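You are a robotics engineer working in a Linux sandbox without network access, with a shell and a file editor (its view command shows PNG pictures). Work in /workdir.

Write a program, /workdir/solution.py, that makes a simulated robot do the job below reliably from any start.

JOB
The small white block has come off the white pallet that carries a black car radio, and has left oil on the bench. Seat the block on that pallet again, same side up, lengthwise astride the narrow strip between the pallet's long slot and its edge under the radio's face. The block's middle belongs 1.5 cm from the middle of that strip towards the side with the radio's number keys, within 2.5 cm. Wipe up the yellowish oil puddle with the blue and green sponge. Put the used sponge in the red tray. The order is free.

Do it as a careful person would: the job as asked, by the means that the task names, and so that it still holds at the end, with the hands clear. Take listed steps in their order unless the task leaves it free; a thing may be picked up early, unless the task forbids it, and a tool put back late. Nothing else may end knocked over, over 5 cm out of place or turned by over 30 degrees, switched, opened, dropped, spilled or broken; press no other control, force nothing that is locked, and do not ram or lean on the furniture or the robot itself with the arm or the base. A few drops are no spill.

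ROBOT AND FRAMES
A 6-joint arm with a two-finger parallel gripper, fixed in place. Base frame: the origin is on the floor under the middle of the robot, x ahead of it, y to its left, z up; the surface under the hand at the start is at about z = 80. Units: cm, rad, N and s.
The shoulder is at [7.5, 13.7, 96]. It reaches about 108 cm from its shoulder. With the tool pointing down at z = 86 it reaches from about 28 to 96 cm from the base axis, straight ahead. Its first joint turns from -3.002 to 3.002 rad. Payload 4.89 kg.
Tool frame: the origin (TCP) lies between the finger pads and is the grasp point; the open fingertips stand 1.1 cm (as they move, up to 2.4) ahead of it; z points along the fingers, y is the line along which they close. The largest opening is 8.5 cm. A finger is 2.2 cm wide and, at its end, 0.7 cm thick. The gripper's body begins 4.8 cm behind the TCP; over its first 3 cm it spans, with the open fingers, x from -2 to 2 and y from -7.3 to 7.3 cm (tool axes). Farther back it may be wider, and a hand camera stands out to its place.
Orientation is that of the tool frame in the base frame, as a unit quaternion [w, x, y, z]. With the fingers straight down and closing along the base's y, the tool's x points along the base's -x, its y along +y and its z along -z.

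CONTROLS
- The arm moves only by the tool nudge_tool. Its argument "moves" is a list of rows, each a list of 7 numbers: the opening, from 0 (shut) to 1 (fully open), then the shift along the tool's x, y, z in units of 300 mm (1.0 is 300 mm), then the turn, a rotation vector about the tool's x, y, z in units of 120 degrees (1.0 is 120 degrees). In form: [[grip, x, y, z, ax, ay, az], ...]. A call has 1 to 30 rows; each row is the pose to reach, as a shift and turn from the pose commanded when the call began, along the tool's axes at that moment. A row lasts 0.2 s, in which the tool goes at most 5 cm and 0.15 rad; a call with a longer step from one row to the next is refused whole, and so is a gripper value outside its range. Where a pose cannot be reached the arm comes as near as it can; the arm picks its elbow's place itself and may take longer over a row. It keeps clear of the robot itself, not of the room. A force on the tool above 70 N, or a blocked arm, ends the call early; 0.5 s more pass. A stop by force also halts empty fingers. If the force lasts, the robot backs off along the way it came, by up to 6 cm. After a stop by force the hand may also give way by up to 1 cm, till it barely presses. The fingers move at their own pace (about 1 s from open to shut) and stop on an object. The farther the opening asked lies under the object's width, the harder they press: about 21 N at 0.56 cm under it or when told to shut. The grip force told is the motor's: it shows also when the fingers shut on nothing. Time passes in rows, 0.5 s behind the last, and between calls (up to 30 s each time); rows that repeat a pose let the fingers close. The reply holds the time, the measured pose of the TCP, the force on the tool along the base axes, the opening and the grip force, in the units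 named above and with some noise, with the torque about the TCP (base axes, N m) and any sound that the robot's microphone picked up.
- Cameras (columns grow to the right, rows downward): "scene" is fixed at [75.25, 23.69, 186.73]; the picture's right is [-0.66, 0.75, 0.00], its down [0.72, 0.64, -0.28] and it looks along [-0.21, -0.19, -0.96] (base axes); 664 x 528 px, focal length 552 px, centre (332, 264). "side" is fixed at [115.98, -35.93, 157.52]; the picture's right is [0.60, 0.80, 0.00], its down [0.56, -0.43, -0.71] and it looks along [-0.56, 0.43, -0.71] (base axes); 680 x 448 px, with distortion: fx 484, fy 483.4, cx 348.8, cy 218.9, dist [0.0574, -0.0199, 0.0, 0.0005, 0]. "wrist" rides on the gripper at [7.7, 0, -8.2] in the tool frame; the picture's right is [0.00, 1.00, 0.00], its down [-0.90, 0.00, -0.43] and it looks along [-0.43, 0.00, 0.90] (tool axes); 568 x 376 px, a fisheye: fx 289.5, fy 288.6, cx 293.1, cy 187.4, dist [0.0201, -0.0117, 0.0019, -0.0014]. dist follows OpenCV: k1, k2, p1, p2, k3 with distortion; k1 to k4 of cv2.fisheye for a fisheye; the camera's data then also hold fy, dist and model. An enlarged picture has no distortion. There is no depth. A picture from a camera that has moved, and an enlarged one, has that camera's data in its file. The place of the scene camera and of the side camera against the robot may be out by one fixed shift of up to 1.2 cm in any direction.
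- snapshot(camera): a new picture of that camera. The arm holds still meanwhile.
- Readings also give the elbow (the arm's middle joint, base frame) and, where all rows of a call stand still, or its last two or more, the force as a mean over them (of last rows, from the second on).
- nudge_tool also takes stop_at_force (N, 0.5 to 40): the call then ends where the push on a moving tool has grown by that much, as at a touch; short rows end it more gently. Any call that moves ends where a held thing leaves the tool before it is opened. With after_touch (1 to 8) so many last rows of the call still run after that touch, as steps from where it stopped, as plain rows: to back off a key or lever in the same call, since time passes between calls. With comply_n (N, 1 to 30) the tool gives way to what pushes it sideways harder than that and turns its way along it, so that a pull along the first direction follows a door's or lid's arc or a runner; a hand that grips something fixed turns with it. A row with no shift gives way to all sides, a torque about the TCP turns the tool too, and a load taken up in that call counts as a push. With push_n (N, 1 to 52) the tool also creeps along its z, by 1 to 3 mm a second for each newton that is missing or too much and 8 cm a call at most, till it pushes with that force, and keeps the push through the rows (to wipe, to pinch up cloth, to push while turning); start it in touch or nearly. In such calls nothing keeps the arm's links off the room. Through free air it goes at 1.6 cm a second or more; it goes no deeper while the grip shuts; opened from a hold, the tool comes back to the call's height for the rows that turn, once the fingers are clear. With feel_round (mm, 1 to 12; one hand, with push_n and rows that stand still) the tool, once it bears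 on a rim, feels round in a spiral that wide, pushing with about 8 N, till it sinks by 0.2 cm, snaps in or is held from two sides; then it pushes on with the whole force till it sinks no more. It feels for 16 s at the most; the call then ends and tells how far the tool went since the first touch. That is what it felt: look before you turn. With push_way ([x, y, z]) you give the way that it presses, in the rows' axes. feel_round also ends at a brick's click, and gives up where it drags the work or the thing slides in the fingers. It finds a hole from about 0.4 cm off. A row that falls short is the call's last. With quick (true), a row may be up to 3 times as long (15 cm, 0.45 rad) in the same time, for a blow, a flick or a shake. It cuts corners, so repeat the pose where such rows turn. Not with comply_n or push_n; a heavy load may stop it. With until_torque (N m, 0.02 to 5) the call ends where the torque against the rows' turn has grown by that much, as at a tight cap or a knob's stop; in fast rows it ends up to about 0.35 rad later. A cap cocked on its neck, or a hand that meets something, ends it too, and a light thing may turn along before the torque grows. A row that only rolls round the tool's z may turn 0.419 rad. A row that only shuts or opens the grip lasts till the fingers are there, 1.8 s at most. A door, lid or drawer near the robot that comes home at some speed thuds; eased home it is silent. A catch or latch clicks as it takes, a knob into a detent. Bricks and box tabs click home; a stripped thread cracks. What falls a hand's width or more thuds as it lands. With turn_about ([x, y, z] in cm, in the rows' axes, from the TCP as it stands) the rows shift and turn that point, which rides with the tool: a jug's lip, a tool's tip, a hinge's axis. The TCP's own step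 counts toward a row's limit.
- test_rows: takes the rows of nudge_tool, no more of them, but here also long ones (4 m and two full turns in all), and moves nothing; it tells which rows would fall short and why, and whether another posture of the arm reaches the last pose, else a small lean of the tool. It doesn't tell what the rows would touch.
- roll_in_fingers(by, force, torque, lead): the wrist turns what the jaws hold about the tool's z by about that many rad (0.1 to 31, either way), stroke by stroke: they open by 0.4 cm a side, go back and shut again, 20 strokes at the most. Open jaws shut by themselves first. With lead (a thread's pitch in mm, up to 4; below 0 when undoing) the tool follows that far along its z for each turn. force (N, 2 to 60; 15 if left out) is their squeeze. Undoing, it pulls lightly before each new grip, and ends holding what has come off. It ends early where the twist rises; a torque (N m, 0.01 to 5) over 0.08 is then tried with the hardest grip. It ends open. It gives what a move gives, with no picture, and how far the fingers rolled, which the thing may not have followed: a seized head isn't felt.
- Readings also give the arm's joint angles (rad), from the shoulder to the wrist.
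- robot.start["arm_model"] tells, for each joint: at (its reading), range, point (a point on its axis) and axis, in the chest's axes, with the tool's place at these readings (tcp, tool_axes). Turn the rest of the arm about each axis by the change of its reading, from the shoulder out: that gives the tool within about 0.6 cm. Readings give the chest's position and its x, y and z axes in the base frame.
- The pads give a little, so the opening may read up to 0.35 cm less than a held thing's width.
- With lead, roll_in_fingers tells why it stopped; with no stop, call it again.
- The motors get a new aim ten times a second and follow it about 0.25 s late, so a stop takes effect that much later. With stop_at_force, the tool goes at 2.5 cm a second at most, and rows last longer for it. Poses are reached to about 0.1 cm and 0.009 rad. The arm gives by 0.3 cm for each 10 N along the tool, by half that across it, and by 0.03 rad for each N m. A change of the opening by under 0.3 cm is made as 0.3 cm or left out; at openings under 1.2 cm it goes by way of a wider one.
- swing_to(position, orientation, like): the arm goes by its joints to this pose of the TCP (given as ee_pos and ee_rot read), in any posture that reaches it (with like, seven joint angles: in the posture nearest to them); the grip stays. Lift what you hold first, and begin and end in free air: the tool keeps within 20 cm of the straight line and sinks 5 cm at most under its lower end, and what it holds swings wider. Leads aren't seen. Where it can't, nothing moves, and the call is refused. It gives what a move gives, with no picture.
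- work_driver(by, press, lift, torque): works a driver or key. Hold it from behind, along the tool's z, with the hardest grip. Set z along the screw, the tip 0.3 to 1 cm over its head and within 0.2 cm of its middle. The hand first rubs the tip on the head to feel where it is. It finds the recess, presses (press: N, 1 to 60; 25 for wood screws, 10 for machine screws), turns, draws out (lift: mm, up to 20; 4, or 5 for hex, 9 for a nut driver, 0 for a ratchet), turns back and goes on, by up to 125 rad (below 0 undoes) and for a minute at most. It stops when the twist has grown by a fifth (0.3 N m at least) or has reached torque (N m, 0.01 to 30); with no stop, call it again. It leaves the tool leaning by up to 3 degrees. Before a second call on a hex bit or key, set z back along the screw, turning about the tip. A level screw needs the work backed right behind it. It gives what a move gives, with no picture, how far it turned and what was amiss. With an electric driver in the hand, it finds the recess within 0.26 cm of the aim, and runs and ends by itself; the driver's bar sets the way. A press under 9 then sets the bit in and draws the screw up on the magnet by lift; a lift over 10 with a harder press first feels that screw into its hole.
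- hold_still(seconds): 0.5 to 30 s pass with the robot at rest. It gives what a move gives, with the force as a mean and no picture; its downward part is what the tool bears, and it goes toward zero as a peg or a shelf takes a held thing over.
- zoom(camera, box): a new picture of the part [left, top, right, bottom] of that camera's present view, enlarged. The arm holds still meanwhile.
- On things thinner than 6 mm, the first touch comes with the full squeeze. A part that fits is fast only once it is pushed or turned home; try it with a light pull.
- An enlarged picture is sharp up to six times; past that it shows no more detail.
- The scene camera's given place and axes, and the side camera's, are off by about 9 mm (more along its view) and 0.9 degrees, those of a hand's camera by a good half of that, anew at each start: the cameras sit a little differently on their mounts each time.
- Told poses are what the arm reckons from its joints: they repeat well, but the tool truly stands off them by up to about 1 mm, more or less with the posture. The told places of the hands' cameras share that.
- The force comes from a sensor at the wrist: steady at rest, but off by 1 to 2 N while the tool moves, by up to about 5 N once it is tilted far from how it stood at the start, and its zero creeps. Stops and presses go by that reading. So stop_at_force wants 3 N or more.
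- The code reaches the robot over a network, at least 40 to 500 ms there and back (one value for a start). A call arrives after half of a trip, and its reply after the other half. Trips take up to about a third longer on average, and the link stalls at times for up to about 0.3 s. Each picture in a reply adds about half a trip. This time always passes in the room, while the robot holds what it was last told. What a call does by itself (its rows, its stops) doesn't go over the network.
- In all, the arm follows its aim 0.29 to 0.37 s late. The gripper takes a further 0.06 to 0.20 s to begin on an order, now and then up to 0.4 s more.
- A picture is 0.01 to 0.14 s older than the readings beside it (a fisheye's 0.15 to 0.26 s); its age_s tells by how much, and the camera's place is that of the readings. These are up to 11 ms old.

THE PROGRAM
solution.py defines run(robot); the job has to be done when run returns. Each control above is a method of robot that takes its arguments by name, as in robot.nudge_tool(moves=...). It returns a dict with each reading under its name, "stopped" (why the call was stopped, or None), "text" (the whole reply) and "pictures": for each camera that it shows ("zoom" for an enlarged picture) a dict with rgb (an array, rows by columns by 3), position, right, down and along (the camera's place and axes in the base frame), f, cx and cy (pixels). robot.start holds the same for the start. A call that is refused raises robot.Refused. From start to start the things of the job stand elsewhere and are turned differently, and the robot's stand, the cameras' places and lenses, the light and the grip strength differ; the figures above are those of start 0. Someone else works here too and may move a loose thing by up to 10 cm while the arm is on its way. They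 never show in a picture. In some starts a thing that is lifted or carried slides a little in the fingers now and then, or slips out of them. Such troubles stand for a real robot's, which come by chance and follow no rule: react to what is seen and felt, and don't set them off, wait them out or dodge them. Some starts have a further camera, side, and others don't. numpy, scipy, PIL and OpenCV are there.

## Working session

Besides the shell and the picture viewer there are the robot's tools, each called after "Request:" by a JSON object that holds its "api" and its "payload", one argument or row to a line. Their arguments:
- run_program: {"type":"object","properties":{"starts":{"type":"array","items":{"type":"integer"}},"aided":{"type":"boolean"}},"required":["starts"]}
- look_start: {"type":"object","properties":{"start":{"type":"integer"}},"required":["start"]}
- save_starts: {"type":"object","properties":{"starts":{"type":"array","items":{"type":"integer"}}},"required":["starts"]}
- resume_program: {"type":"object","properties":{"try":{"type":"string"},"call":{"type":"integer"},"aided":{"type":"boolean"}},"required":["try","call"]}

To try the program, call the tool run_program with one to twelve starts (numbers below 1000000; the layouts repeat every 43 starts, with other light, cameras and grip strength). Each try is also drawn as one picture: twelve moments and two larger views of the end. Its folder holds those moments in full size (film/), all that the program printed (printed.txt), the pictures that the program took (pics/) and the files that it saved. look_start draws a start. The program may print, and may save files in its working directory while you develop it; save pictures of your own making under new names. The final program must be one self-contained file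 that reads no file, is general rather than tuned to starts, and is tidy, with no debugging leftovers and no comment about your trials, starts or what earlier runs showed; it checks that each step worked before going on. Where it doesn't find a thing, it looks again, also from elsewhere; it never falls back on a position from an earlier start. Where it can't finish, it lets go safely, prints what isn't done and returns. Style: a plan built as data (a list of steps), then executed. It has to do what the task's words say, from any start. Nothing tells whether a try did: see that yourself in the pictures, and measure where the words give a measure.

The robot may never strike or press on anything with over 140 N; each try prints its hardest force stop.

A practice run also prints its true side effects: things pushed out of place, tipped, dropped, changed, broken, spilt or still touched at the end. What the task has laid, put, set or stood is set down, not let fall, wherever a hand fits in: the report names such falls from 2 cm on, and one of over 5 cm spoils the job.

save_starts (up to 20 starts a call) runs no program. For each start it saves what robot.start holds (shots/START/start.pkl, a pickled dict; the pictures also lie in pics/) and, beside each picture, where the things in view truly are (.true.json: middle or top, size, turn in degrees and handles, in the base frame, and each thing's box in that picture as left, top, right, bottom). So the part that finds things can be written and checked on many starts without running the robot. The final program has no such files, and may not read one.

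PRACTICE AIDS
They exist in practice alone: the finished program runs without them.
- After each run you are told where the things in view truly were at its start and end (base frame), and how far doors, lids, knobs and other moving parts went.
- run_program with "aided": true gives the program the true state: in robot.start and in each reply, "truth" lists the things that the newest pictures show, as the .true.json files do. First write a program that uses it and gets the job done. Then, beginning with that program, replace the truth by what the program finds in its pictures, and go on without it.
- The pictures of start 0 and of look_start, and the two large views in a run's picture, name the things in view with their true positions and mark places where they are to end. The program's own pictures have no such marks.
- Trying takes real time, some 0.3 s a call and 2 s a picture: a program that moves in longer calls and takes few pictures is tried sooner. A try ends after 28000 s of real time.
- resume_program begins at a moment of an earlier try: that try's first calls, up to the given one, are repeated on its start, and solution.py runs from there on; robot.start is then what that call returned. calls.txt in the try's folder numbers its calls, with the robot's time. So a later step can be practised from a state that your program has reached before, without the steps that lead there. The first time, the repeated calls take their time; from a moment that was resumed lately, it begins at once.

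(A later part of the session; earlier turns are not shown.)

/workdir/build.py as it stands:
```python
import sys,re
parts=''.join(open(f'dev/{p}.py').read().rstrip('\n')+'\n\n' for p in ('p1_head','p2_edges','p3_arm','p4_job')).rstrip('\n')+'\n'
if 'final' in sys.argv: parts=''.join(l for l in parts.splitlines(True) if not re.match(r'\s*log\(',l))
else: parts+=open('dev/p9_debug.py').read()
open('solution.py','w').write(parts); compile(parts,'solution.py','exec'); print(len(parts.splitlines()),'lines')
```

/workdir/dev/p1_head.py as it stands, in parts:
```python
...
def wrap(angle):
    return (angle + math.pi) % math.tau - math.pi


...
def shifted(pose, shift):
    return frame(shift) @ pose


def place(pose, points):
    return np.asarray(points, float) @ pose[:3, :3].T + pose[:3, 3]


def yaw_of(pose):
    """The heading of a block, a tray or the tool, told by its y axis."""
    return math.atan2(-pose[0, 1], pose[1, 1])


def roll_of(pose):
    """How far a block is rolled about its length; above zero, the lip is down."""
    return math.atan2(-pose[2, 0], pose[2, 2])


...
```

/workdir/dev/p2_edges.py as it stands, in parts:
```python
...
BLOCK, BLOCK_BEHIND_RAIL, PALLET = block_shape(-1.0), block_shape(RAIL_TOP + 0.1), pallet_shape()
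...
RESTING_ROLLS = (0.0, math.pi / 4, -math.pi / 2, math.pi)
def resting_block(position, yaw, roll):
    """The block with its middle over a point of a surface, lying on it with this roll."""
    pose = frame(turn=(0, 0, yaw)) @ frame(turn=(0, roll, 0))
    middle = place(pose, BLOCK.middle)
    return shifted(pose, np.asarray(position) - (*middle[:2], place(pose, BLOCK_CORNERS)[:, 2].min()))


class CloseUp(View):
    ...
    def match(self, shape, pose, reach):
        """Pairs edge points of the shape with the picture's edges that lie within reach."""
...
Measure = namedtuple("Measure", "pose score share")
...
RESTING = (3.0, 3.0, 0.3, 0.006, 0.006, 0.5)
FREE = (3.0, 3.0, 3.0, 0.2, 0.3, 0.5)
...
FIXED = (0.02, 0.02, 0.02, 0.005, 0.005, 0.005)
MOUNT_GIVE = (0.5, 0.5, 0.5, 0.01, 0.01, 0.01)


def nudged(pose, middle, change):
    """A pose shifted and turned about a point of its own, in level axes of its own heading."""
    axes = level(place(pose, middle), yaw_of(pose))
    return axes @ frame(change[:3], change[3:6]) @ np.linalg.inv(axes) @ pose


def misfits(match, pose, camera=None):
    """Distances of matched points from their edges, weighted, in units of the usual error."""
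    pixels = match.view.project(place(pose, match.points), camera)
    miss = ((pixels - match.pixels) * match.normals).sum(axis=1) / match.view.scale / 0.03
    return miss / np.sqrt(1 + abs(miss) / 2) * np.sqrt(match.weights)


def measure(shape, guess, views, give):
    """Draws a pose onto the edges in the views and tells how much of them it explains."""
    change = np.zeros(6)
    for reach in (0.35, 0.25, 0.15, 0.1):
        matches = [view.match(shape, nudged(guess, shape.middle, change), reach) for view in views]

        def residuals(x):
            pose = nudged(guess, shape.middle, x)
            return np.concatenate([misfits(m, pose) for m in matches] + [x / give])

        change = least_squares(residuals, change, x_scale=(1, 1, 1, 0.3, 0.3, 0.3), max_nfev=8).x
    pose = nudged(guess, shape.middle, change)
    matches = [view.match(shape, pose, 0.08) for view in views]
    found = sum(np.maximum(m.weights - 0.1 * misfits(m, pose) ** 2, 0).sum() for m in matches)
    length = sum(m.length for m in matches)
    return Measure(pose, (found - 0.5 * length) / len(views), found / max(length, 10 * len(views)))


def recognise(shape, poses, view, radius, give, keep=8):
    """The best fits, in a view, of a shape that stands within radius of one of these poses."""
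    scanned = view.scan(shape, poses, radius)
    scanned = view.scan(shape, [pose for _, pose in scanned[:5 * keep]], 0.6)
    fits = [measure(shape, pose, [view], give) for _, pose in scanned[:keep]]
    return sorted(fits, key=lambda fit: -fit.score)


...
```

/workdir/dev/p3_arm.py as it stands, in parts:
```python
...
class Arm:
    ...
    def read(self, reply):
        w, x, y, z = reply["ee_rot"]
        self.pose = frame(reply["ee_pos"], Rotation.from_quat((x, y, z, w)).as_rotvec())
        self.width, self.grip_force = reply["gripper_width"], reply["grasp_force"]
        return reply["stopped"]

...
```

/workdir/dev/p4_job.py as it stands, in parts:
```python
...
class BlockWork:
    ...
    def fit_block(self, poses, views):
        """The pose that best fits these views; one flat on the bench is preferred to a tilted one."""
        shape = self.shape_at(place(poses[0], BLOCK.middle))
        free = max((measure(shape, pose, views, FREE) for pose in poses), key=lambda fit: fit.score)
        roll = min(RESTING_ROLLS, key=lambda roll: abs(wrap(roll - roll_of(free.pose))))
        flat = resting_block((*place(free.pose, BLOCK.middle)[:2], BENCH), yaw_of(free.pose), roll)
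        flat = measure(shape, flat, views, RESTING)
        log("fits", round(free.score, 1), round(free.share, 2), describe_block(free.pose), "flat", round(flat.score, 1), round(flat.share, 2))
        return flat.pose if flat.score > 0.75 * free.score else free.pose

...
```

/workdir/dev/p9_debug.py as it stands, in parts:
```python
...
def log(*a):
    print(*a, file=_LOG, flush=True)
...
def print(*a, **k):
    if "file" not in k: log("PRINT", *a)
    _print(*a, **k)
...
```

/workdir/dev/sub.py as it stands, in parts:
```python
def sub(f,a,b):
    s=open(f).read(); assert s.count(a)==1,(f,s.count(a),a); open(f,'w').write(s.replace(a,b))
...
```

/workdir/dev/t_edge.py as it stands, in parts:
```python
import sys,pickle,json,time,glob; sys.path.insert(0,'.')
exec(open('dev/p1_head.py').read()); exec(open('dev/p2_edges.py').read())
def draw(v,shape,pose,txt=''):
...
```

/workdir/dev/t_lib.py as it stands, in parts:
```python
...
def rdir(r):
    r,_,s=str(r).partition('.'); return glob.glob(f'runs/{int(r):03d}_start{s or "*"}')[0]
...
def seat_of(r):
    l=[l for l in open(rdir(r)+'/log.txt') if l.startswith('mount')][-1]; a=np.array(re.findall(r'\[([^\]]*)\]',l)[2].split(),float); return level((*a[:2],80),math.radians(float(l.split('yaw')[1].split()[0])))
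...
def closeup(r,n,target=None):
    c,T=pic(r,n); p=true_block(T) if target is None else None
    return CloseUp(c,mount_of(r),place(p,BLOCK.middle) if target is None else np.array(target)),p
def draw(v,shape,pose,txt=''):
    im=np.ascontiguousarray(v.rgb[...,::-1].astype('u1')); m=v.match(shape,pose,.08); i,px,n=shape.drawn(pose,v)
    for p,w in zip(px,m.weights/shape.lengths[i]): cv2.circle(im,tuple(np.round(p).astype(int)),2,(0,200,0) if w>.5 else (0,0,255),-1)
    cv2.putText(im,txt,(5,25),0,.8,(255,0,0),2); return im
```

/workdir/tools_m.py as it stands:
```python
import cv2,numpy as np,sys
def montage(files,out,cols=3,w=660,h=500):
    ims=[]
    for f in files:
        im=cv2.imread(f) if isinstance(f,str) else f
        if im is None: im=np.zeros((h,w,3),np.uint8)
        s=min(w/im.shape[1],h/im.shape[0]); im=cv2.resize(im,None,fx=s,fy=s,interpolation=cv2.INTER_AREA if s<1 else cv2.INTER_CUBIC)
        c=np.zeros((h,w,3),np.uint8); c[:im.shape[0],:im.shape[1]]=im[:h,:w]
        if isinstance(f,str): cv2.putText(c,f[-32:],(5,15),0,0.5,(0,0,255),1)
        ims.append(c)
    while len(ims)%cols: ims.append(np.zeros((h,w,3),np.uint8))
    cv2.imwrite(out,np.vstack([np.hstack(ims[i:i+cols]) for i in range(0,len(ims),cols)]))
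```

```bash
cd /workdir && python3 show.py 15.13 | cut -c1-220 | head -120
```

```text
sighting spot_seats 0.87 [91.1 25.2 80. ]
PIC 1 call 3 zoom  [(B[81.8, 2.5, 80.9], 19.0, 0)
PIC 2 call 6 zoom  [(B[81.8, 2.5, 80.9], 19.0, 0)
PIC 3 call 9 zoom  [(B[81.8, 2.5, 80.9], 19.0, 0)
PIC 4 call 12 zoom  [(B[81.8, 2.5, 80.9], 19.0, 0)
mount [ 0.15 -0.42 -0.76] [0.0022 0.005  0.0041] [90.97 23.93 80.04] yaw 45.4 0.8
sighting spot_blocks 0.17 [82.2  4.  81. ]
PIC 5 call 15 snapshot  [(B[81.8, 2.5, 80.9], 19.0, 0), (S[44.0, 20.6, 81.6]), (T[80.8, -24.1, 82.7], -97.0, 0)]
PIC 6 call 17 zoom  [(B[81.8, 2.5, 80.9], 19.0, 0)
first look [82.2  4.  81. ] [(12.1, 0.89), (12.1, 0.89)]
PIC 7 call 20 zoom  [(B[81.8, 2.5, 80.9], 19.0, 0)
two looks 0.89 [81.93  2.65 80.85] yaw 18.9 roll 0.1 pitch -0.1
seated? -21.5 -8.5 -0.05 1.108
choose take the block 0.13
transfer 0.0 0.36 [87.81 20.73 82.5 ] yaw -44.6 roll -0.0 pitch 0.0
jaws 6.7 6.72 0.1
PIC 8 call 25 zoom  [(B[81.8, 2.5, 80.9], 19.0, 0)
hover 0.94 [81.91  2.64 80.87] yaw 18.9 roll -0.1 pitch -0.2
jaws 4.25 4.99 39.5
PIC 9 call 33 zoom  [(B[87.8, 20.6, 82.5], -45.0, 0)
hold 0.9 0.15 [87.95 20.77 82.49] yaw -44.4 roll -1.3 pitch -0.3 expected [87.81 20.71 82.51] yaw -44.4 roll -0.1 pitch -0.3
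move 12 [89.9  22.91 83.39] yaw 0.79 lean 0.33 side 0.00 4.99 39.0 {g: 4.0} stopped in row 12: TOUCH
edge at [0.15 0.05 0.77]
move 6 [89.89 22.88 82.85] yaw 0.79 lean 0.33 side 0.00 4.99 38.9 {g: 4.0} stopped in row 5: TOUCH
set down at 0.22 [91.03 24.04 81.13] yaw -44.9 roll 0.2 pitch 0.2
jaws 6.2 6.19 0.1
PIC 10 call 44 snapshot  [(B[90.9, 23.8, 80.9], -45.0, 0), (S[44.0, 20.6, 81.6]), (T[80.8, -24.1, 82.7], -97.0, 0)]
PIC 11 call 46 zoom  [(B[90.9, 23.8, 80.9], -45.0, 0)
first look [91.  24.  81.1] [(9.2, 0.89), (7.6, 0.82)]
PIC 12 call 49 zoom  [(B[90.9, 23.8, 80.9], -45.0, 0)
two looks 0.59 [90.97 23.96 81.12] yaw -44.7 roll -0.1 pitch -0.0
PIC 13 call 52 snapshot  [(B[90.9, 23.8, 80.9], -45.0, 0), (S[44.0, 20.6, 81.6]), (T[80.8, -24.1, 82.7], -97.0, 0)]
PIC 14 call 53 snapshot {'camera': 'scene'} [(B[90.9, 23.8, 80.9], -45.0, 0), (S[44.0, 20.6, 81.6]), (T[80.8, -24.1, 82.7], -97.0, 0)]
PIC 15 call 54 snapshot {'camera': 'side'} [(B[90.9, 23.8, 80.9], -45.0, 0), (S[44.0, 20.6, 81.6]), (T[80.8, -24.1, 82.7], -97.0, 0)]
sighting spot_blocks 0.05 [91.8 24.2 81. ]
PIC 16 call 57 snapshot  [(B[90.9, 23.8, 80.9], -45.0, 0), (S[44.0, 20.6, 81.6]), (T[80.8, -24.1, 82.7], -97.0, 0)]
PIC 17 call 59 zoom  [(B[90.9, 23.8, 80.9], -45.0, 0)
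first look [91.8 24.2 81. ] [(8.3, 0.84), (7.6, 0.82)]
PIC 18 call 62 zoom  [(B[90.9, 23.8, 80.9], -45.0, 0)
two looks 0.87 [90.99 23.96 80.98] yaw -45.0 roll -0.0 pitch -0.0
seated? 0.03 0.0 0.08 0.008
sighting spot_puddles 0.91 [60.3 -0.1 81. ]
PIC 19 call 65 snapshot  [(B[90.9, 23.8, 80.9], -45.0, 0), (S[44.0, 20.6, 81.6]), (T[80.8, -24.1, 82.7], -97.0, 0)]
puddles [(0.62, array([60.3, -0.7, 80. ]), array([6.8, 5.6]))]
sighting spot_trays 1.0 [ 81.4 -23.3  81. ]
PIC 20 call 68 snapshot  [(B[90.9, 23.8, 80.9], -45.0, 0), (S[44.0, 20.6, 81.6]), (T[80.8, -24.1, 82.7], -97.0, 0)]
tray ('[ 81.02 -23.97  80.  ] yaw 173.0', 0.97, 0.97)
sighting spot_sponges 1.0 [44.3 21.7 81. ]
PIC 21 call 71 snapshot  [(B[90.9, 23.8, 80.9], -45.0, 0), (S[44.0, 20.6, 81.6]), (T[80.8, -24.1, 82.7], -97.0, 0)]
sponge ('[44.39 20.68 80.  ] yaw 76.8', (9.0, 6.0, 3.2), 0.94, 0.95)
choose take the sponge 0.08
PIC 22 call 74 snapshot  [(B[90.9, 23.8, 80.9], -45.0, 0), (S[44.0, 20.6, 81.6]), (T[80.8, -24.1, 82.7], -97.0, 0)]
sponge ('[44.24 20.7  80.  ] yaw 76.8', (9.0, 6.0, 3.2), 0.93, 0.97)
choose take the sponge 0.08
jaws 4.5 4.68 6.7
choose wipe 0.21
move 6 [55.4   4.22 83.59] yaw 0.79 lean -0.00 side 0.00 4.63 6.1 {g: 4.0} stopped in row 6: TOUCH
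move 15 [65.28 -5.88 83.13] yaw 0.78 lean 0.01 side 0.00 4.68 7.2 {'push_n': 6.0} None
move 1 [65.37 -5.97 83.1 ] yaw 0.78 lean -0.00 side 0.00 4.68 7.2 {'push_n': 6.0} None
move 15 [55.46  3.99 82.98] yaw 0.78 lean -0.00 side -0.01 4.68 7.6 {'push_n': 6.0} None
move 1 [55.17  4.17 82.98] yaw 0.78 lean 0.00 side -0.00 4.68 6.9 {'push_n': 6.0} None
move 15 [65.22 -5.75 83.01] yaw 0.79 lean 0.00 side 0.01 4.68 7.3 {'push_n': 6.0} None
PIC 23 call 91 snapshot  [(B[90.9, 23.8, 80.9], -45.0, 0), (S[69.7, -9.1, 83.5]), (T[80.8, -24.1, 82.7], -97.0, 0)]
oil left 0.0 seen 1.0
choose reach into the tray -0.67
PIC 24 call 94 snapshot  [(B[90.9, 23.8, 80.9], -45.0, 0), (S[81.0, -24.1, 88.3]), (T[80.8, -24.1, 82.7], -97.0, 0)]
tray ('[ 81.09 -23.85  80.  ] yaw 173.0', 0.96, 0.25)
move 16 [ 81.09 -23.98  83.96] yaw 1.45 lean -0.00 side -0.00 4.63 6.0 {g: 4.0} stopped in row 16: TOUCH
sponge down at 0.55
PIC 25 call 100 snapshot  [(B[90.9, 23.8, 80.9], -45.0, 0), (S[81.0, -24.1, 82.0]), (T[80.8, -24.1, 82.7], -97.0, 0)]
sponge looks 61.625
PIC 26 call 105 snapshot  [(B[90.9, 23.8, 80.9], -45.0, 0), (S[81.0, -24.1, 82.0]), (T[80.8, -24.1, 82.7], -97.0, 0)]
tray ('[ 81.   -24.06  80.  ] yaw 174.2', 0.91, 0.64)
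sponge in tray 50.2 0.0
PIC 27 call 108 snapshot  [(B[90.9, 23.8, 80.9], -45.0, 0), (S[81.0, -24.1, 82.0]), (T[80.8, -24.1, 82.7], -97.0, 0)]
PIC 28 call 110 zoom  [(B[90.9, 23.8, 80.9], -45.0, 0)
first look [91. 24. 81.] [(9.3, 0.89), (7.7, 0.82)]
PIC 29 call 113 zoom  [(B[90.9, 23.8, 80.9], -45.0, 0)
two looks 0.82 [91.09 24.03 80.94] yaw -44.9 roll -4.8 pitch -0.5
seated? 0.23 -0.02 0.04 0.084
choose take the block 0.0
transfer 0.0 0.44 [87.81 20.73 82.5 ] yaw -44.6 roll -0.0 pitch 0.0
jaws 6.7 6.72 0.0
PIC 30 call 118 zoom  [(B[90.9, 23.8, 80.9], -45.0, 0)
hover 0.9 [91.07 24.01 80.79] yaw -44.9 roll -0.4 pitch -0.1
jaws 4.25 4.99 38.1
PIC 31 call 125 zoom  [(B[87.7, 20.6, 82.6], -45.0, 0)
hold 0.87 0.08 [87.77 20.76 82.6 ] yaw -44.6 roll -0.8 pitch -0.1 expected [87.76 20.79 82.52] yaw -44.6 roll 0.0 pitch -0.1
move 12 [89.9  22.8  83.85] yaw 0.79 lean 0.34 side -0.00 4.99 39.1 {g: 4.0} stopped in row 12: TOUCH
edge at [ 0.15 -0.04  0.84]
move 6 [89.86 22.79 82.98] yaw 0.79 lean 0.34 side 0.00 4.99 39.0 {g: 4.0} stopped in row 5: TOUCH
set down at -0.04 [91.05 24.01 80.87] yaw -44.6 roll 0.3 pitch 0.3
jaws 6.2 6.19 0.0
PIC 32 call 136 snapshot  [(B[91.0, 23.8, 80.9], -45.0, 0), (S[81.0, -24.1, 82.0]), (T[80.8, -24.1, 82.7], -97.0, 0)]
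PIC 33 call 138 zoom  [(B[91.0, 23.8, 80.9], -45.0, 0)
first look [91.1 24.  80.9] [(9.1, 0.88), (8.3, 0.85)]
PIC 34 call 141 zoom  [(B[91.0, 23.8, 80.9], -45.0, 0)
two looks 0.81 [91.07 24.01 80.97] yaw -44.7 roll -4.8 pitch -0.3
seated? 0.2 -0.03 0.07 0.083
choose take the block 0.0
transfer 0.0 0.44 [87.81 20.73 82.5 ] yaw -44.6 roll -0.0 pitch 0.0
jaws 6.7 6.67 0.0
PIC 35 call 146 zoom  [(B[91.0, 23.8, 80.9], -45.0, 0)
hover 0.91 [91.06 23.98 80.82] yaw -44.9 roll -0.4 pitch -0.1
jaws 4.25 4.99 39.0
PIC 36 call 153 zoom  [(B[87.7, 20.6, 82.5], -45.0, 1)
hold 0.84 0.04 [87.82 20.76 82.48] yaw -44.8 roll -0.2 pitch -0.1 expected [87.81 20.79 82.46] yaw -44.8 roll -0.3 pitch -0.0
move 13 [89.91 22.81 83.89] yaw 0.79 lean 0.36 side 0.00 4.99 38.4 {g: 4.0} stopped in row 13: TOUCH
edge at [ 0.14 -0.04  0.86]
move 6 [89.86 22.79 82.97] yaw 0.79 lean 0.36 side 0.00 4.99 38.4 {g: 4.0} stopped in row 6: TOUCH
set down at -0.07 [91.04 23.99 80.84] yaw -44.8 roll -0.1 pitch 0.2
jaws 6.2 6.19 0.1
PIC 37 call 164 snapshot  [(B[91.0, 23.8, 80.9], -45.0, 0), (S[81.0, -24.1, 82.0]), (T[80.8, -24.1, 82.7], -97.0, 0)]
PIC 38 call 166 zoom  [(B[91.0, 23.8, 80.9], -45.0, 0)
first look [91.  24.  80.8] [(9.0, 0.88), (7.5, 0.82)]
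PIC 39 call 169 zoom  [(B[91.0, 23.8, 80.9], -45.0, 0)
two looks 0.83 [91.12 24.01 80.91] yaw -44.9 roll -4.6 pitch -0.7
seated? 0.24 -0.07 0.02 0.081
choose take the block 0.0
transfer 0.0 0.44 [87.81 20.73 82.5 ] yaw -44.6 roll -0.0 pitch 0.0
```

```bash
cd /workdir && cat > dev/t_s13.py <<'EOF'
exec(open('dev/t_lib.py').read())
r='15.13'
seat=seat_of(r)
ims=[]
for a,b in ((11,12),(28,29)):
    (v1,p),(v2,_)=closeup(r,a),closeup(r,b)
    S=BLOCK_BEHIND_RAIL
    for name,g in (('seat',seat),):
        f=measure(S,g,[v1,v2],RESTING)
        print(a,name,round(f.score,1),round(f.share,2),np.round(place(np.linalg.inv(seat),f.pose[:3,3]),2),[round(measure(S,f.pose,[v],FIXED).share,2) for v in (v1,v2)])
        ff=measure(S,g,[v1,v2],FREE)
        print(a,name,'free',round(ff.score,1),round(ff.share,2),np.round(place(np.linalg.inv(seat),ff.pose[:3,3]),2),round(math.degrees(roll_of(ff.pose)),1))
        for v in (v1,v2):
            s=measure(S,g,[v],RESTING)
            print('   single',round(s.score,1),round(s.share,2),np.round(place(np.linalg.inv(seat),s.pose[:3,3]),2))
        ims+=[draw(v1,S,f.pose,str(a)),draw(v2,S,f.pose,str(b))]
montage(ims,'tmp/a.png',2,600,600)
EOF
python3 dev/t_s13.py
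```

```text
11 seat 7.0 0.81 [ 0.12 -0.02 -0.09] [np.float64(0.85), np.float64(0.91)]
11 seat free 5.6 0.75 [ 0.23 -0.12 -0.19] -1.9
   single 9.0 0.88 [ 0.05 -0.01  0.15]
   single 9.7 0.95 [-0.09  0.02  0.13]
28 seat 7.7 0.84 [ 0.14 -0.02 -0.12] [np.float64(0.83), np.float64(0.91)]
28 seat free 7.2 0.82 [ 0.23 -0.07 -0.18] -1.7
   single 9.2 0.89 [0.04 0.04 0.18]
   single 9.8 0.95 [-0.08  0.    0.12]
```

View /workdir/tmp/a.png

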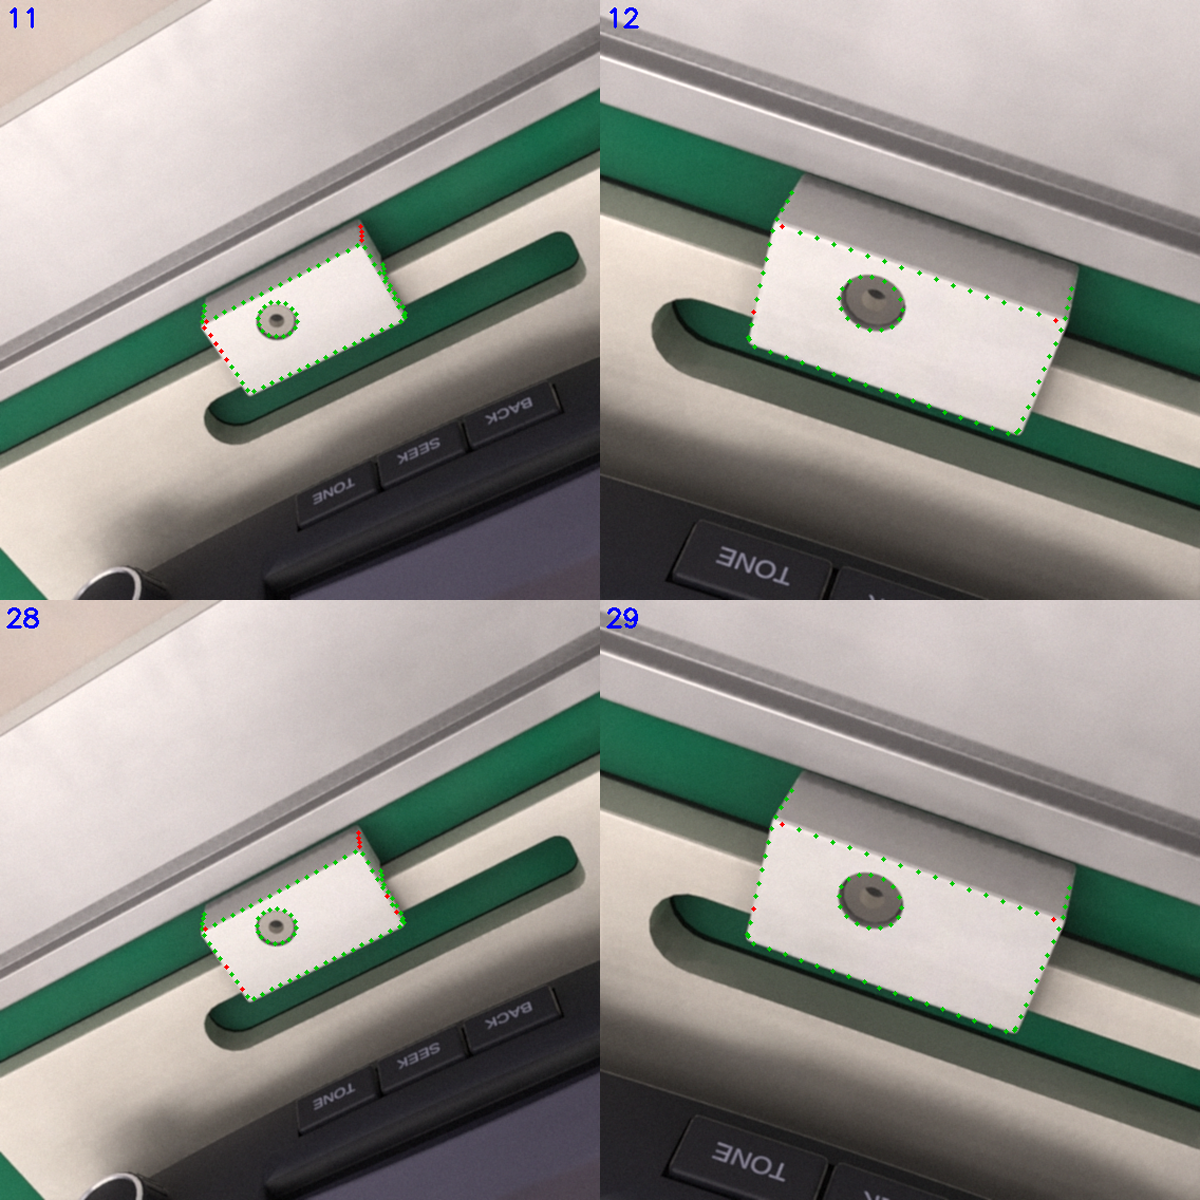

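```bash
cd /workdir && cat dev/sub.py && cp -r dev dev_bak2 && python3 - <<'EOF'
exec(open('dev/sub.py').read())
p2='dev/p2_edges.py'
sub(p2,'''    """Draws a pose onto the edges in the views and tells how much of them it explains."""
    change = np.zeros(6)
    for reach in (0.35, 0.25, 0.15, 0.1):
        matches = [view.match(shape, nudged(guess, shape.middle, change), reach) for view in views]

        def residuals(x):
            pose = nudged(guess, shape.middle, x)
            return np.concatenate([misfits(m, pose) for m in matches] + [x / give])

        change = least_squares(residuals, change, x_scale=(1, 1, 1, 0.3, 0.3, 0.3), max_nfev=8).x
    pose = nudged(guess, shape.middle, change)
    matches = [view.match(shape, pose, 0.08) for view in views]
    found = sum(np.maximum(m.weights - 0.1 * misfits(m, pose) ** 2, 0).sum() for m in matches)
    length = sum(m.length for m in matches)
    return Measure(pose, (found - 0.5 * length) / len(views), found / max(length, 10 * len(views)))
''','''    """Draws a pose onto the edges in the views and tells how much of them it explains.

    The pose is that for the last view; the earlier views may be out against it by a little.
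    """
    def poses(x):
        pose = nudged(guess, shape.middle, x)
        return [shifted(pose, shift) for shift in x[6:].reshape(-1, 3)] + [pose]

    def paired(x, reach):
        return [view.match(shape, pose, reach) for view, pose in zip(views, poses(x))]

    def residuals(x, matches):
        return np.concatenate([*map(misfits, matches, poses(x)), x / give])

    give = give + VIEW_GIVE * (len(views) - 1)
    change = np.zeros(len(give))
    scale = np.r_[1, 1, 1, 0.3, 0.3, 0.3, np.ones(len(give) - 6)]
    for reach in (0.35, 0.25, 0.15, 0.1):
        change = least_squares(residuals, change, x_scale=scale, max_nfev=8, args=(paired(change, reach),)).x
    matches = paired(change, 0.08)
    found = sum(np.maximum(m.weights - 0.1 * misfits(m, pose) ** 2, 0).sum() for m, pose in zip(matches, poses(change)))
    length = sum(m.length for m in matches)
    return Measure(poses(change)[-1], (found - 0.5 * length) / len(views), found / max(length, 10 * len(views)))
''')
sub(p2,'''MOUNT_GIVE = (0.5, 0.5, 0.5, 0.01, 0.01, 0.01)
''','''MOUNT_GIVE = (0.5, 0.5, 0.5, 0.01, 0.01, 0.01)
VIEW_GIVE = (0.04, 0.04, 0.04)
''')
EOF
python3 build.py
cat > dev/t_blk3.py <<'EOF'
exec(open('dev/t_lib.py').read())
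from multiprocessing import Pool
def pairs(r):
    L=open(rdir(r)+'/log.txt').read().splitlines(); out=[]; z=[]
    for l in L:
        if l.startswith('PIC') and 'zoom' in l: z.append(int(l.split()[1]))
        if l.startswith('two looks'): out.append(z[-2:])
    return out
def job(arg):
    global VIEW_GIVE
    r,a,b=arg
    seat=seat_of(r)
    try: (v1,p),(v2,_)=closeup(r,a),closeup(r,b)
    except KeyError: return None
    pos=place(p,BLOCK.middle); foot=np.array([*pos[:2],80]); sx=place(np.linalg.inv(seat),pos)[0]; S=BLOCK if abs(sx)>1.2 else BLOCK_BEHIND_RAIL
    poses=[resting_block(foot, yaw, roll) for roll in RESTING_ROLLS for yaw in np.arange(0, math.tau, 0.1)]
    fits=recognise(S,poses,v1,5,FREE)+recognise(S,poses,v2,2,FREE)
    fits=[f for f in fits if f.share>.6 and f.score>3]
    if not fits: return f'{r} {a} none'
    out='%s %d x%.0f tilt%.0f'%(r,a,sx,math.degrees(roll_of(p)))
    for g in G:
        VIEW_GIVE=(g,)*3
        free=sorted((measure(S,f.pose,[v1,v2],FREE) for f in fits),key=lambda f:-f.score)
        q=free[0].pose; m=place(q,BLOCK.middle); roll=min(RESTING_ROLLS,key=lambda r:abs(wrap(r-roll_of(q))))
        rest=measure(S,resting_block((*m[:2],80),yaw_of(q),roll),[v1,v2],RESTING)
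        best=rest if rest.score>.75*free[0].score else free[0]
        out+=' | %.2f %.1f r%.0f z%.2f sh%.2f'%(rest.score/free[0].score,free[0].score,math.degrees(roll_of(q)),place(best.pose,BLOCK.middle)[2]-pos[2],min(measure(S,best.pose,[v],FIXED).share for v in (v1,v2)))
        if abs(sx)<2: out+=' X%.2f'%place(np.linalg.inv(seat),best.pose[:3,3])[0]
    return out
G=[float(g) for g in sys.argv[1].split(',')]
cv2.setNumThreads(1)
args=[(r,a,b) for R in sys.argv[2:] for r in (sorted(R+'.'+d.split('start')[1] for d in glob.glob(f'runs/{int(R):03d}_start*')) if '.' not in R else [R]) for a,b in pairs(r)]
with Pool(os.cpu_count()) as P:
    for o in P.imap(job,args):
        if o: print(o)
EOF
nproc; time OMP_NUM_THREADS=1 python3 dev/t_blk3.py 0.001,0.04,0.08 9 14 15
```

```text
def sub(f,a,b):
    s=open(f).read(); assert s.count(a)==1,(f,s.count(a),a); open(f,'w').write(s.replace(a,b))
p1,p2,p3,p4=[f'dev/{p}.py' for p in ('p1_head','p2_edges','p3_arm','p4_job')]
1574 lines
2
9.3 6 x-28 tilt-0 | 1.14 10.1 r9 z0.06 sh0.89 | 0.99 13.5 r-1 z-0.01 sh0.88 | 1.02 13.6 r-0 z0.00 sh0.87
9.3 10 x-18 tilt-0 | 1.01 12.3 r0 z-0.15 sh0.89 | 1.01 13.3 r-0 z-0.04 sh0.88 | 0.99 13.5 r-0 z-0.03 sh0.88
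9.3 14 x-17 tilt-0 | 0.98 11.2 r-0 z-0.15 sh0.92 | 0.99 14.0 r-0 z-0.06 sh0.89 | 0.99 14.0 r-0 z-0.06 sh0.88
9.3 19 x-0 tilt-0 | 1.00 8.5 r-1 z-0.04 sh0.90 X0.07 | 1.01 10.1 r-0 z0.04 sh0.90 X-0.02 | 1.00 10.1 r-0 z0.07 sh0.89 X-0.04
9.3 183 x-0 tilt-0 | 1.00 8.4 r-1 z-0.15 sh0.87 X0.12 | 1.02 9.8 r-1 z-0.00 sh0.88 X0.01 | 1.00 10.1 r-1 z0.05 sh0.87 X-0.03
9.4 6 x-10 tilt-0 | 1.00 12.7 r-1 z-0.04 sh0.90 | 1.03 12.6 r-1 z-0.05 sh0.90 | 1.03 12.6 r-1 z-0.04 sh0.90
9.4 10 x-16 tilt-0 | 0.99 13.3 r-1 z-0.04 sh0.92 | 0.97 13.3 r-1 z-0.08 sh0.93 | 0.98 13.2 r-1 z-0.09 sh0.93
9.4 15 x0 tilt-0 | 1.00 9.9 r-0 z-0.03 sh0.92 X-0.01 | 1.00 9.9 r-0 z-0.02 sh0.92 X-0.01 | 1.00 9.9 r-0 z-0.01 sh0.92 X-0.02
9.4 25 x0 tilt-0 | 1.00 9.6 r-0 z-0.04 sh0.90 X-0.00 | 1.00 9.7 r-0 z-0.04 sh0.90 X-0.00 | 1.00 9.7 r-0 z-0.04 sh0.90 X-0.00
9.5 6 x-20 tilt-0 | 0.96 12.0 r-1 z-0.01 sh0.90 | 0.97 13.1 r-1 z0.02 sh0.90 | 0.97 13.1 r-1 z0.02 sh0.90
9.5 10 x-20 tilt-0 | 0.97 12.2 r-1 z0.17 sh0.90 | 0.98 13.0 r-1 z0.06 sh0.90 | 0.99 13.1 r-1 z0.01 sh0.89
9.5 15 x-0 tilt-0 | 1.11 7.3 r-2 z-0.12 sh0.90 X0.13 | 1.00 9.7 r-0 z0.07 sh0.87 X0.00 | 1.01 9.7 r-0 z0.11 sh0.87 X-0.02
9.5 25 x-0 tilt-0 | 1.01 7.5 r-1 z-0.10 sh0.88 X0.12 | 1.01 9.5 r-0 z0.07 sh0.87 X0.01 | 1.00 9.6 r-0 z0.10 sh0.86 X-0.02
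9.6 6 x-13 tilt-0 | 1.00 13.7 r-0 z-0.03 sh0.93 | 1.01 13.6 r-1 z-0.04 sh0.93 | 1.01 13.6 r-1 z-0.04 sh0.93
9.6 11 x-20 tilt-0 | 1.00 12.2 r-0 z0.17 sh0.88 | 1.00 13.2 r-0 z0.04 sh0.89 | 0.99 13.1 r-0 z-0.01 sh0.90
9.6 16 x-0 tilt-0 | 1.00 9.6 r-0 z-0.01 sh0.91 X0.05 | 1.00 9.9 r-0 z0.02 sh0.91 X0.02 | 1.00 9.9 r-0 z0.03 sh0.91 X0.02
9.6 42 x-0 tilt-0 | 1.01 9.6 r-0 z-0.00 sh0.93 X0.03 | 1.00 9.9 r-0 z0.01 sh0.91 X0.01 | 1.00 9.9 r-0 z0.02 sh0.91 X0.01
14.10 6 x-28 tilt-0 | 0.99 12.1 r-1 z-0.18 sh0.91 | 0.99 12.9 r-1 z-0.12 sh0.91 | 1.00 12.8 r-1 z-0.11 sh0.91
14.10 11 x0 tilt-0 | 0.98 8.5 r-1 z-0.18 sh0.91 X0.08 | 1.00 10.0 r-0 z-0.07 sh0.91 X-0.01 | 1.00 10.0 r-0 z-0.04 sh0.91 X-0.03
14.10 22 x0 tilt-0 | 0.99 8.3 r-1 z-0.20 sh0.90 X0.08 | 1.01 9.4 r-0 z-0.10 sh0.90 X-0.00 | 1.00 9.6 r-0 z-0.07 sh0.88 X-0.03
14.3 6 x-28 tilt-0 | 0.94 9.3 r8 z0.03 sh0.90 | 0.99 13.6 r-0 z-0.07 sh0.85 | 1.01 13.8 r-0 z-0.07 sh0.85
14.3 10 x-11 tilt-0 | 0.99 12.9 r-2 z-0.12 sh0.88 | 0.97 14.0 r-2 z-0.07 sh0.89 | 0.98 14.1 r-2 z-0.06 sh0.88
14.3 15 x-0 tilt-0 | 0.95 7.3 r-1 z-0.13 sh0.90 X0.08 | 1.01 10.2 r-1 z-0.05 sh0.87 X-0.02 | 1.00 10.3 r-1 z-0.03 sh0.87 X-0.04
14.3 27 x-0 tilt-0 | 1.01 6.5 r0 z-0.09 sh0.88 X0.08 | 1.01 10.0 r-1 z-0.03 sh0.88 X-0.01 | 1.00 10.1 r-1 z-0.00 sh0.86 X-0.03
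14.6 6 x-13 tilt-0 | 1.00 13.3 r-0 z0.11 sh0.89 | 0.99 13.4 r-0 z0.13 sh0.89 | 0.99 13.4 r-0 z0.14 sh0.89
14.6 11 x0 tilt-0 | 1.00 9.7 r0 z0.22 sh0.94 X-0.00 | 1.00 10.2 r0 z0.21 sh0.94 X-0.01 | 1.00 10.2 r-0 z0.21 sh0.94 X-0.01
14.6 22 x0 tilt-0 | 1.00 9.7 r0 z0.22 sh0.91 X0.00 | 1.00 9.8 r-0 z0.21 sh0.91 X0.00 | 1.00 9.8 r-0 z0.21 sh0.91 X0.00
14.7 6 x-17 tilt-0 | 0.99 12.3 r-0 z0.04 sh0.86 | 1.00 12.2 r-1 z0.08 sh0.86 | 1.00 12.2 r-1 z0.09 sh0.86
14.7 11 x0 tilt-0 | 0.96 9.3 r-1 z0.01 sh0.88 X0.04 | 1.00 9.4 r-0 z0.10 sh0.89 X-0.02 | 1.00 9.5 r-0 z0.12 sh0.89 X-0.04
14.7 22 x0 tilt-0 | 0.96 8.9 r-1 z-0.05 sh0.89 X0.06 | 0.99 9.7 r-0 z0.09 sh0.88 X-0.03 | 1.00 9.6 r-0 z0.12 sh0.87 X-0.05
14.8 6 x-14 tilt-0 | 1.02 11.3 r-0 z-0.06 sh0.88 | 1.03 12.5 r-0 z-0.11 sh0.89 | 1.04 12.8 r-0 z-0.13 sh0.89
14.8 10 x-24 tilt-0 | 0.99 10.2 r-1 z-0.09 sh0.86 | 0.96 12.2 r-1 z-0.11 sh0.85 | 0.97 12.0 r-1 z-0.13 sh0.85
14.8 15 x0 tilt-0 | 1.00 8.2 r-0 z-0.04 sh0.91 X-0.02 | 1.01 9.9 r-1 z-0.04 sh0.90 X-0.06 | 1.02 9.9 r-1 z-0.04 sh0.89 X-0.06
14.8 26 x0 tilt-0 | 1.00 6.9 r0 z-0.01 sh0.89 X-0.00 | 1.00 9.9 r-1 z-0.01 sh0.86 X-0.04 | 1.00 9.9 r-1 z-0.03 sh0.85 X-0.04
14.9 6 x-14 tilt-0 | 1.00 12.9 r-1 z-0.02 sh0.93 | 0.96 13.2 r-1 z0.04 sh0.92 | 0.96 13.2 r-1 z0.06 sh0.92
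14.9 11 x0 tilt-0 | 1.00 9.4 r-1 z0.14 sh0.91 X-0.01 | 1.03 9.7 r-1 z0.16 sh0.91 X-0.02 | 1.03 9.7 r-1 z0.17 sh0.91 X-0.03
14.9 22 x0 tilt-0 | 1.01 8.8 r-1 z0.05 sh0.91 X0.02 | 1.01 9.7 r-1 z0.12 sh0.91 X-0.04 | 1.00 9.7 r-1 z0.13 sh0.91 X-0.05
15.11 6 x-14 tilt-0 | 1.07 10.4 r11 z0.07 sh0.90 | 1.01 13.1 r1 z-0.00 sh0.90 | 1.00 13.4 r1 z0.00 sh0.90
15.11 11 x-0 tilt-0 | 0.98 9.3 r-1 z-0.15 sh0.87 X0.09 | 0.98 10.0 r-0 z-0.03 sh0.87 X-0.00 | 0.99 10.0 r0 z0.00 sh0.88 X-0.03
15.11 22 x-0 tilt-0 | 1.01 9.2 r-1 z-0.15 sh0.89 X0.08 | 0.98 10.2 r-0 z-0.03 sh0.89 X-0.01 | 0.98 10.3 r-0 z0.00 sh0.89 X-0.03
15.12 6 x-11 tilt-0 | 0.99 11.7 r-1 z-0.05 sh0.85 | 1.00 11.9 r-1 z-0.01 sh0.85 | 1.00 12.0 r-1 z-0.00 sh0.84
15.12 11 x0 tilt-0 | 0.99 9.6 r-0 z0.00 sh0.91 X-0.03 | 1.00 9.7 r-0 z0.02 sh0.92 X-0.06 | 1.00 9.7 r-0 z0.03 sh0.90 X-0.06
15.12 22 x0 tilt-0 | 1.01 9.7 r-0 z-0.02 sh0.93 X-0.03 | 1.00 10.0 r-0 z0.02 sh0.93 X-0.06 | 1.00 10.0 r-0 z0.03 sh0.93 X-0.07
15.13 6 x-22 tilt-0 | 0.98 11.8 r0 z-0.06 sh0.89 | 0.98 13.5 r0 z-0.00 sh0.88 | 0.99 13.5 r0 z0.01 sh0.87
15.13 11 x-0 tilt-0 | 0.73 7.2 r-5 z0.09 sh0.82 X0.19 | 1.01 9.2 r-1 z0.08 sh0.85 X-0.04 | 1.01 9.3 r-1 z0.11 sh0.84 X-0.07
15.13 17 x-0 tilt-0 | 1.01 6.4 r-0 z0.06 sh0.87 X0.03 | 1.00 7.7 r-0 z0.10 sh0.87 X-0.05 | 1.00 8.0 r-0 z0.15 sh0.87 X-0.08
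15.13 28 x-0 tilt-0 | 0.71 7.5 r-5 z0.04 sh0.82 X0.23 | 1.01 9.1 r-1 z0.06 sh0.84 X-0.02 | 1.01 9.3 r-1 z0.10 sh0.84 X-0.06
15.13 33 x-0 tilt-0 | 0.74 7.7 r-5 z0.07 sh0.81 X0.20 | 1.00 9.3 r-1 z0.07 sh0.86 X-0.04 | 1.00 9.4 r-1 z0.10 sh0.84 X-0.07
15.13 38 x-0 tilt-0 | 0.71 7.6 r-4 z0.01 sh0.83 X0.23 | 1.00 9.2 r-1 z0.06 sh0.84 X-0.03 | 1.00 9.4 r-1 z0.11 sh0.84 X-0.08
15.13 43 x-0 tilt-0 | 0.98 8.8 r-1 z0.04 sh0.86 X0.05 | 1.03 9.8 r-1 z0.12 sh0.86 X-0.02 | 1.02 9.9 r-0 z0.14 sh0.85 X-0.04
15.14 6 x-20 tilt-0 | 1.00 12.3 r-0 z0.03 sh0.93 | 0.98 14.1 r-0 z0.04 sh0.92 | 1.00 14.1 r-0 z0.02 sh0.92
15.14 11 x-0 tilt-0 | 1.00 8.2 r-0 z0.15 sh0.89 X-0.02 | 1.00 9.7 r-0 z0.14 sh0.90 X-0.04 | 1.00 9.7 r-0 z0.13 sh0.89 X-0.04
15.14 23 x-0 tilt-0 | 1.00 8.4 r-0 z0.13 sh0.92 X0.00 | 1.01 9.5 r-0 z0.12 sh0.91 X-0.02 | 1.00 9.7 r-0 z0.12 sh0.91 X-0.03
15.15 6 x-15 tilt-0 | 0.97 12.5 r0 z-0.04 sh0.87 | 0.98 12.7 r0 z0.01 sh0.88 | 0.99 12.6 r0 z0.01 sh0.88
15.15 11 x-0 tilt-0 | 1.01 9.3 r-1 z0.02 sh0.90 X-0.02 | 1.00 9.5 r-0 z0.09 sh0.92 X-0.08 | 1.00 9.5 r-0 z0.11 sh0.92 X-0.09
15.15 22 x-0 tilt-0 | 0.97 9.0 r-1 z-0.00 sh0.89 X0.00 | 1.00 9.5 r-0 z0.08 sh0.89 X-0.06 | 1.00 9.5 r-0 z0.10 sh0.89 X-0.07
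15.16 6 x-15 tilt-0 | 0.94 11.6 r-0 z0.01 sh0.87 | 1.00 14.0 r-0 z0.03 sh0.88 | 1.00 14.1 r-0 z0.00 sh0.87
15.16 11 x-0 tilt-0 | 1.01 9.4 r-1 z-0.01 sh0.91 X0.02 | 1.01 10.1 r-0 z0.06 sh0.91 X-0.04 | 0.99 10.4 r-0 z0.08 sh0.91 X-0.06
15.16 22 x-0 tilt-0 | 1.00 8.0 r-0 z0.03 sh0.89 X0.01 | 1.00 10.1 r-0 z0.07 sh0.88 X-0.06 | 1.00 10.1 r-0 z0.09 sh0.89 X-0.08
15.17 6 x-16 tilt-0 | 0.98 12.8 r-1 z-0.13 sh0.93 | 0.98 14.0 r-1 z-0.09 sh0.93 | 0.98 14.1 r-1 z-0.09 sh0.92
15.17 11 x0 tilt-0 | 1.00 9.2 r-1 z-0.12 sh0.89 X0.03 | 1.00 9.6 r-0 z-0.04 sh0.88 X-0.02 | 1.00 9.6 r-0 z-0.02 sh0.88 X-0.04
15.17 22 x0 tilt-0 | 1.03 9.3 r-1 z-0.11 sh0.90 X0.01 | 1.00 9.7 r-0 z-0.05 sh0.90 X-0.03 | 1.00 9.7 r-0 z-0.03 sh0.90 X-0.05
15.18 6 x-19 tilt-0 | 0.97 13.0 r-1 z-0.08 sh0.93 | 0.99 13.0 r-1 z-0.06 sh0.93 | 0.99 13.0 r-1 z-0.05 sh0.93
15.18 11 x-21 tilt-0 | 0.97 12.0 r-0 z-0.16 sh0.92 | 1.00 12.2 r-1 z-0.05 sh0.93 | 1.00 12.2 r-1 z-0.03 sh0.92
15.18 16 x-0 tilt-0 | 0.98 9.4 r-0 z-0.05 sh0.88 X0.04 | 0.99 9.6 r0 z-0.00 sh0.88 X0.01 | 1.00 9.6 r0 z0.01 sh0.89 X-0.00
15.18 27 x-0 tilt-0 | 1.00 8.9 r-0 z-0.12 sh0.90 X0.08 | 1.00 9.5 r0 z-0.03 sh0.87 X0.02 | 1.00 9.6 r0 z-0.01 sh0.88 X0.01
15.19 6 x-17 tilt-0 | 1.00 11.2 r-1 z-0.11 sh0.90 | 0.98 13.0 r-1 z-0.03 sh0.91 | 0.99 13.1 r-1 z-0.01 sh0.91
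15.19 11 x0 tilt-0 | 0.99 9.2 r-1 z-0.15 sh0.91 X0.10 | 1.00 9.9 r-0 z0.01 sh0.89 X-0.00 | 1.00 10.1 r-0 z0.06 sh0.87 X-0.03
15.19 22 x0 tilt-0 | 0.99 9.0 r-2 z-0.16 sh0.88 X0.08 | 1.00 9.4 r-1 z0.01 sh0.88 X-0.02 | 1.01 9.3 r-0 z0.06 sh0.87 X-0.05
real	1m28.149s
user	2m54.041s
sys	0m0.426s
```

```bash
cd /workdir && grep -l "two looks" runs/00[3-8]*/log.txt; OMP_NUM_THREADS=1 python3 dev/t_blk3.py 0.001,0.04,0.08 3 4 5 7 8 2>&1 | tail -40
```

```text
runs/007_start1/log.txt
runs/008_start0/log.txt
runs/008_start1/log.txt
runs/008_start2/log.txt
Traceback (most recent call last):
  File "/workdir/dev/t_blk3.py", line 32, in <module>
    args=[(r,a,b) for R in sys.argv[2:] for r in (sorted(R+'.'+d.split('start')[1] for d in glob.glob(f'runs/{int(R):03d}_start*')) if '.' not in R else [R]) for a,b in pairs(r)]
                                                                                                                                                                         ~~~~~^^^
  File "/workdir/dev/t_blk3.py", line 4, in pairs
    L=open(rdir(r)+'/log.txt').read().splitlines(); out=[]; z=[]
      ~~~~^^^^^^^^^^^^^^^^^^^^
FileNotFoundError: [Errno 2] No such file or directory: 'runs/003_start0/log.txt'
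```

```bash
cd /workdir && OMP_NUM_THREADS=1 python3 dev/t_blk3.py 0.001,0.04,0.08 7 8 2>&1 | tail -40
```

```text
7.1 6 x-13 tilt-0 | 0.98 13.1 r0 z-0.12 sh0.89 | 1.02 13.3 r-0 z-0.06 sh0.89 | 1.06 12.5 r-1 z-0.02 sh0.88
7.1 10 x-24 tilt-0 | 0.97 12.6 r-1 z-0.18 sh0.92 | 0.98 13.0 r-1 z-0.10 sh0.93 | 0.98 13.0 r-1 z-0.09 sh0.92
7.1 15 x-0 tilt10 | 0.13 8.8 r9 z-0.04 sh0.92 X-0.30 | 0.12 9.9 r9 z-0.03 sh0.92 X-0.34 | 0.20 10.0 r9 z-0.02 sh0.91 X-0.35
7.1 20 x-0 tilt10 | 0.27 8.1 r9 z-0.08 sh0.88 X-0.38 | 0.20 9.7 r9 z-0.05 sh0.88 X-0.44 | 0.23 9.7 r9 z-0.04 sh0.88 X-0.45
7.1 25 x-0 tilt-0 | 1.01 9.3 r-1 z-0.05 sh0.91 X-0.15 | 1.01 9.8 r-0 z-0.04 sh0.90 X-0.17 | 1.01 9.8 r-0 z-0.03 sh0.90 X-0.18
7.1 30 x-0 tilt10 | 0.08 9.3 r9 z-0.03 sh0.91 X-0.35 | 0.08 9.7 r9 z-0.04 sh0.91 X-0.36 | 0.20 9.7 r9 z-0.05 sh0.91 X-0.36
7.1 35 x-0 tilt-0 | 1.03 8.5 r-0 z-0.05 sh0.92 X-0.16 | 1.01 9.7 r-0 z-0.05 sh0.90 X-0.19 | 1.02 9.7 r-0 z-0.05 sh0.90 X-0.20
7.1 40 x-0 tilt10 | 0.32 8.9 r8 z0.04 sh0.91 X-0.55 | 0.23 9.8 r9 z0.01 sh0.91 X-0.58 | 0.26 9.7 r9 z0.01 sh0.91 X-0.58
7.1 45 x-0 tilt-0 | 1.00 9.3 r-0 z-0.04 sh0.92 X-0.18 | 1.00 9.9 r-0 z-0.05 sh0.92 X-0.20 | 1.00 9.9 r-0 z-0.04 sh0.92 X-0.20
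7.1 50 x-0 tilt10 | 0.15 9.2 r9 z0.02 sh0.91 X-0.42 | 0.13 10.2 r9 z-0.01 sh0.92 X-0.43 | 0.16 10.2 r9 z-0.01 sh0.93 X-0.43
7.1 55 x-0 tilt-0 | 1.00 8.5 r-0 z-0.05 sh0.93 X-0.15 | 1.00 9.8 r-0 z-0.05 sh0.94 X-0.18 | 1.00 9.9 r-0 z-0.04 sh0.93 X-0.19
8.0 6 x-15 tilt-0 | 1.02 11.2 r10 z-0.08 sh0.91 | 0.95 14.1 r0 z-0.09 sh0.90 | 0.99 14.0 r0 z-0.08 sh0.89
multiprocessing.pool.RemoteTraceback: 
"""
Traceback (most recent call last):
  File "/workdir/dev/t_blk3.py", line 17, in job
    fits=recognise(S,poses,v1,5,FREE)+recognise(S,poses,v2,2,FREE)
                                      ~~~~~~~~~^^^^^^^^^^^^^^^^^^^
  File "<string>", line 573, in recognise
  File "<string>", line 488, in scan
ValueError: index can't contain negative values
"""

The above exception was the direct cause of the following exception:

Traceback (most recent call last):
  File "/workdir/dev/t_blk3.py", line 34, in <module>
    for o in P.imap(job,args):
             ~~~~~~^^^^^^^^^^
ValueError: index can't contain negative values
```

```bash
cd /workdir && python3 - <<'EOF'
exec(open('dev/sub.py').read())
sub(p2,'VIEW_GIVE = (0.04, 0.04, 0.04)','VIEW_GIVE = (0.05, 0.05, 0.05)')
sub(p4,'flat.score > 0.75 * free.score','flat.score > 0.7 * free.score')
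EOF
python3 build.py
```

```text
1574 lines
```

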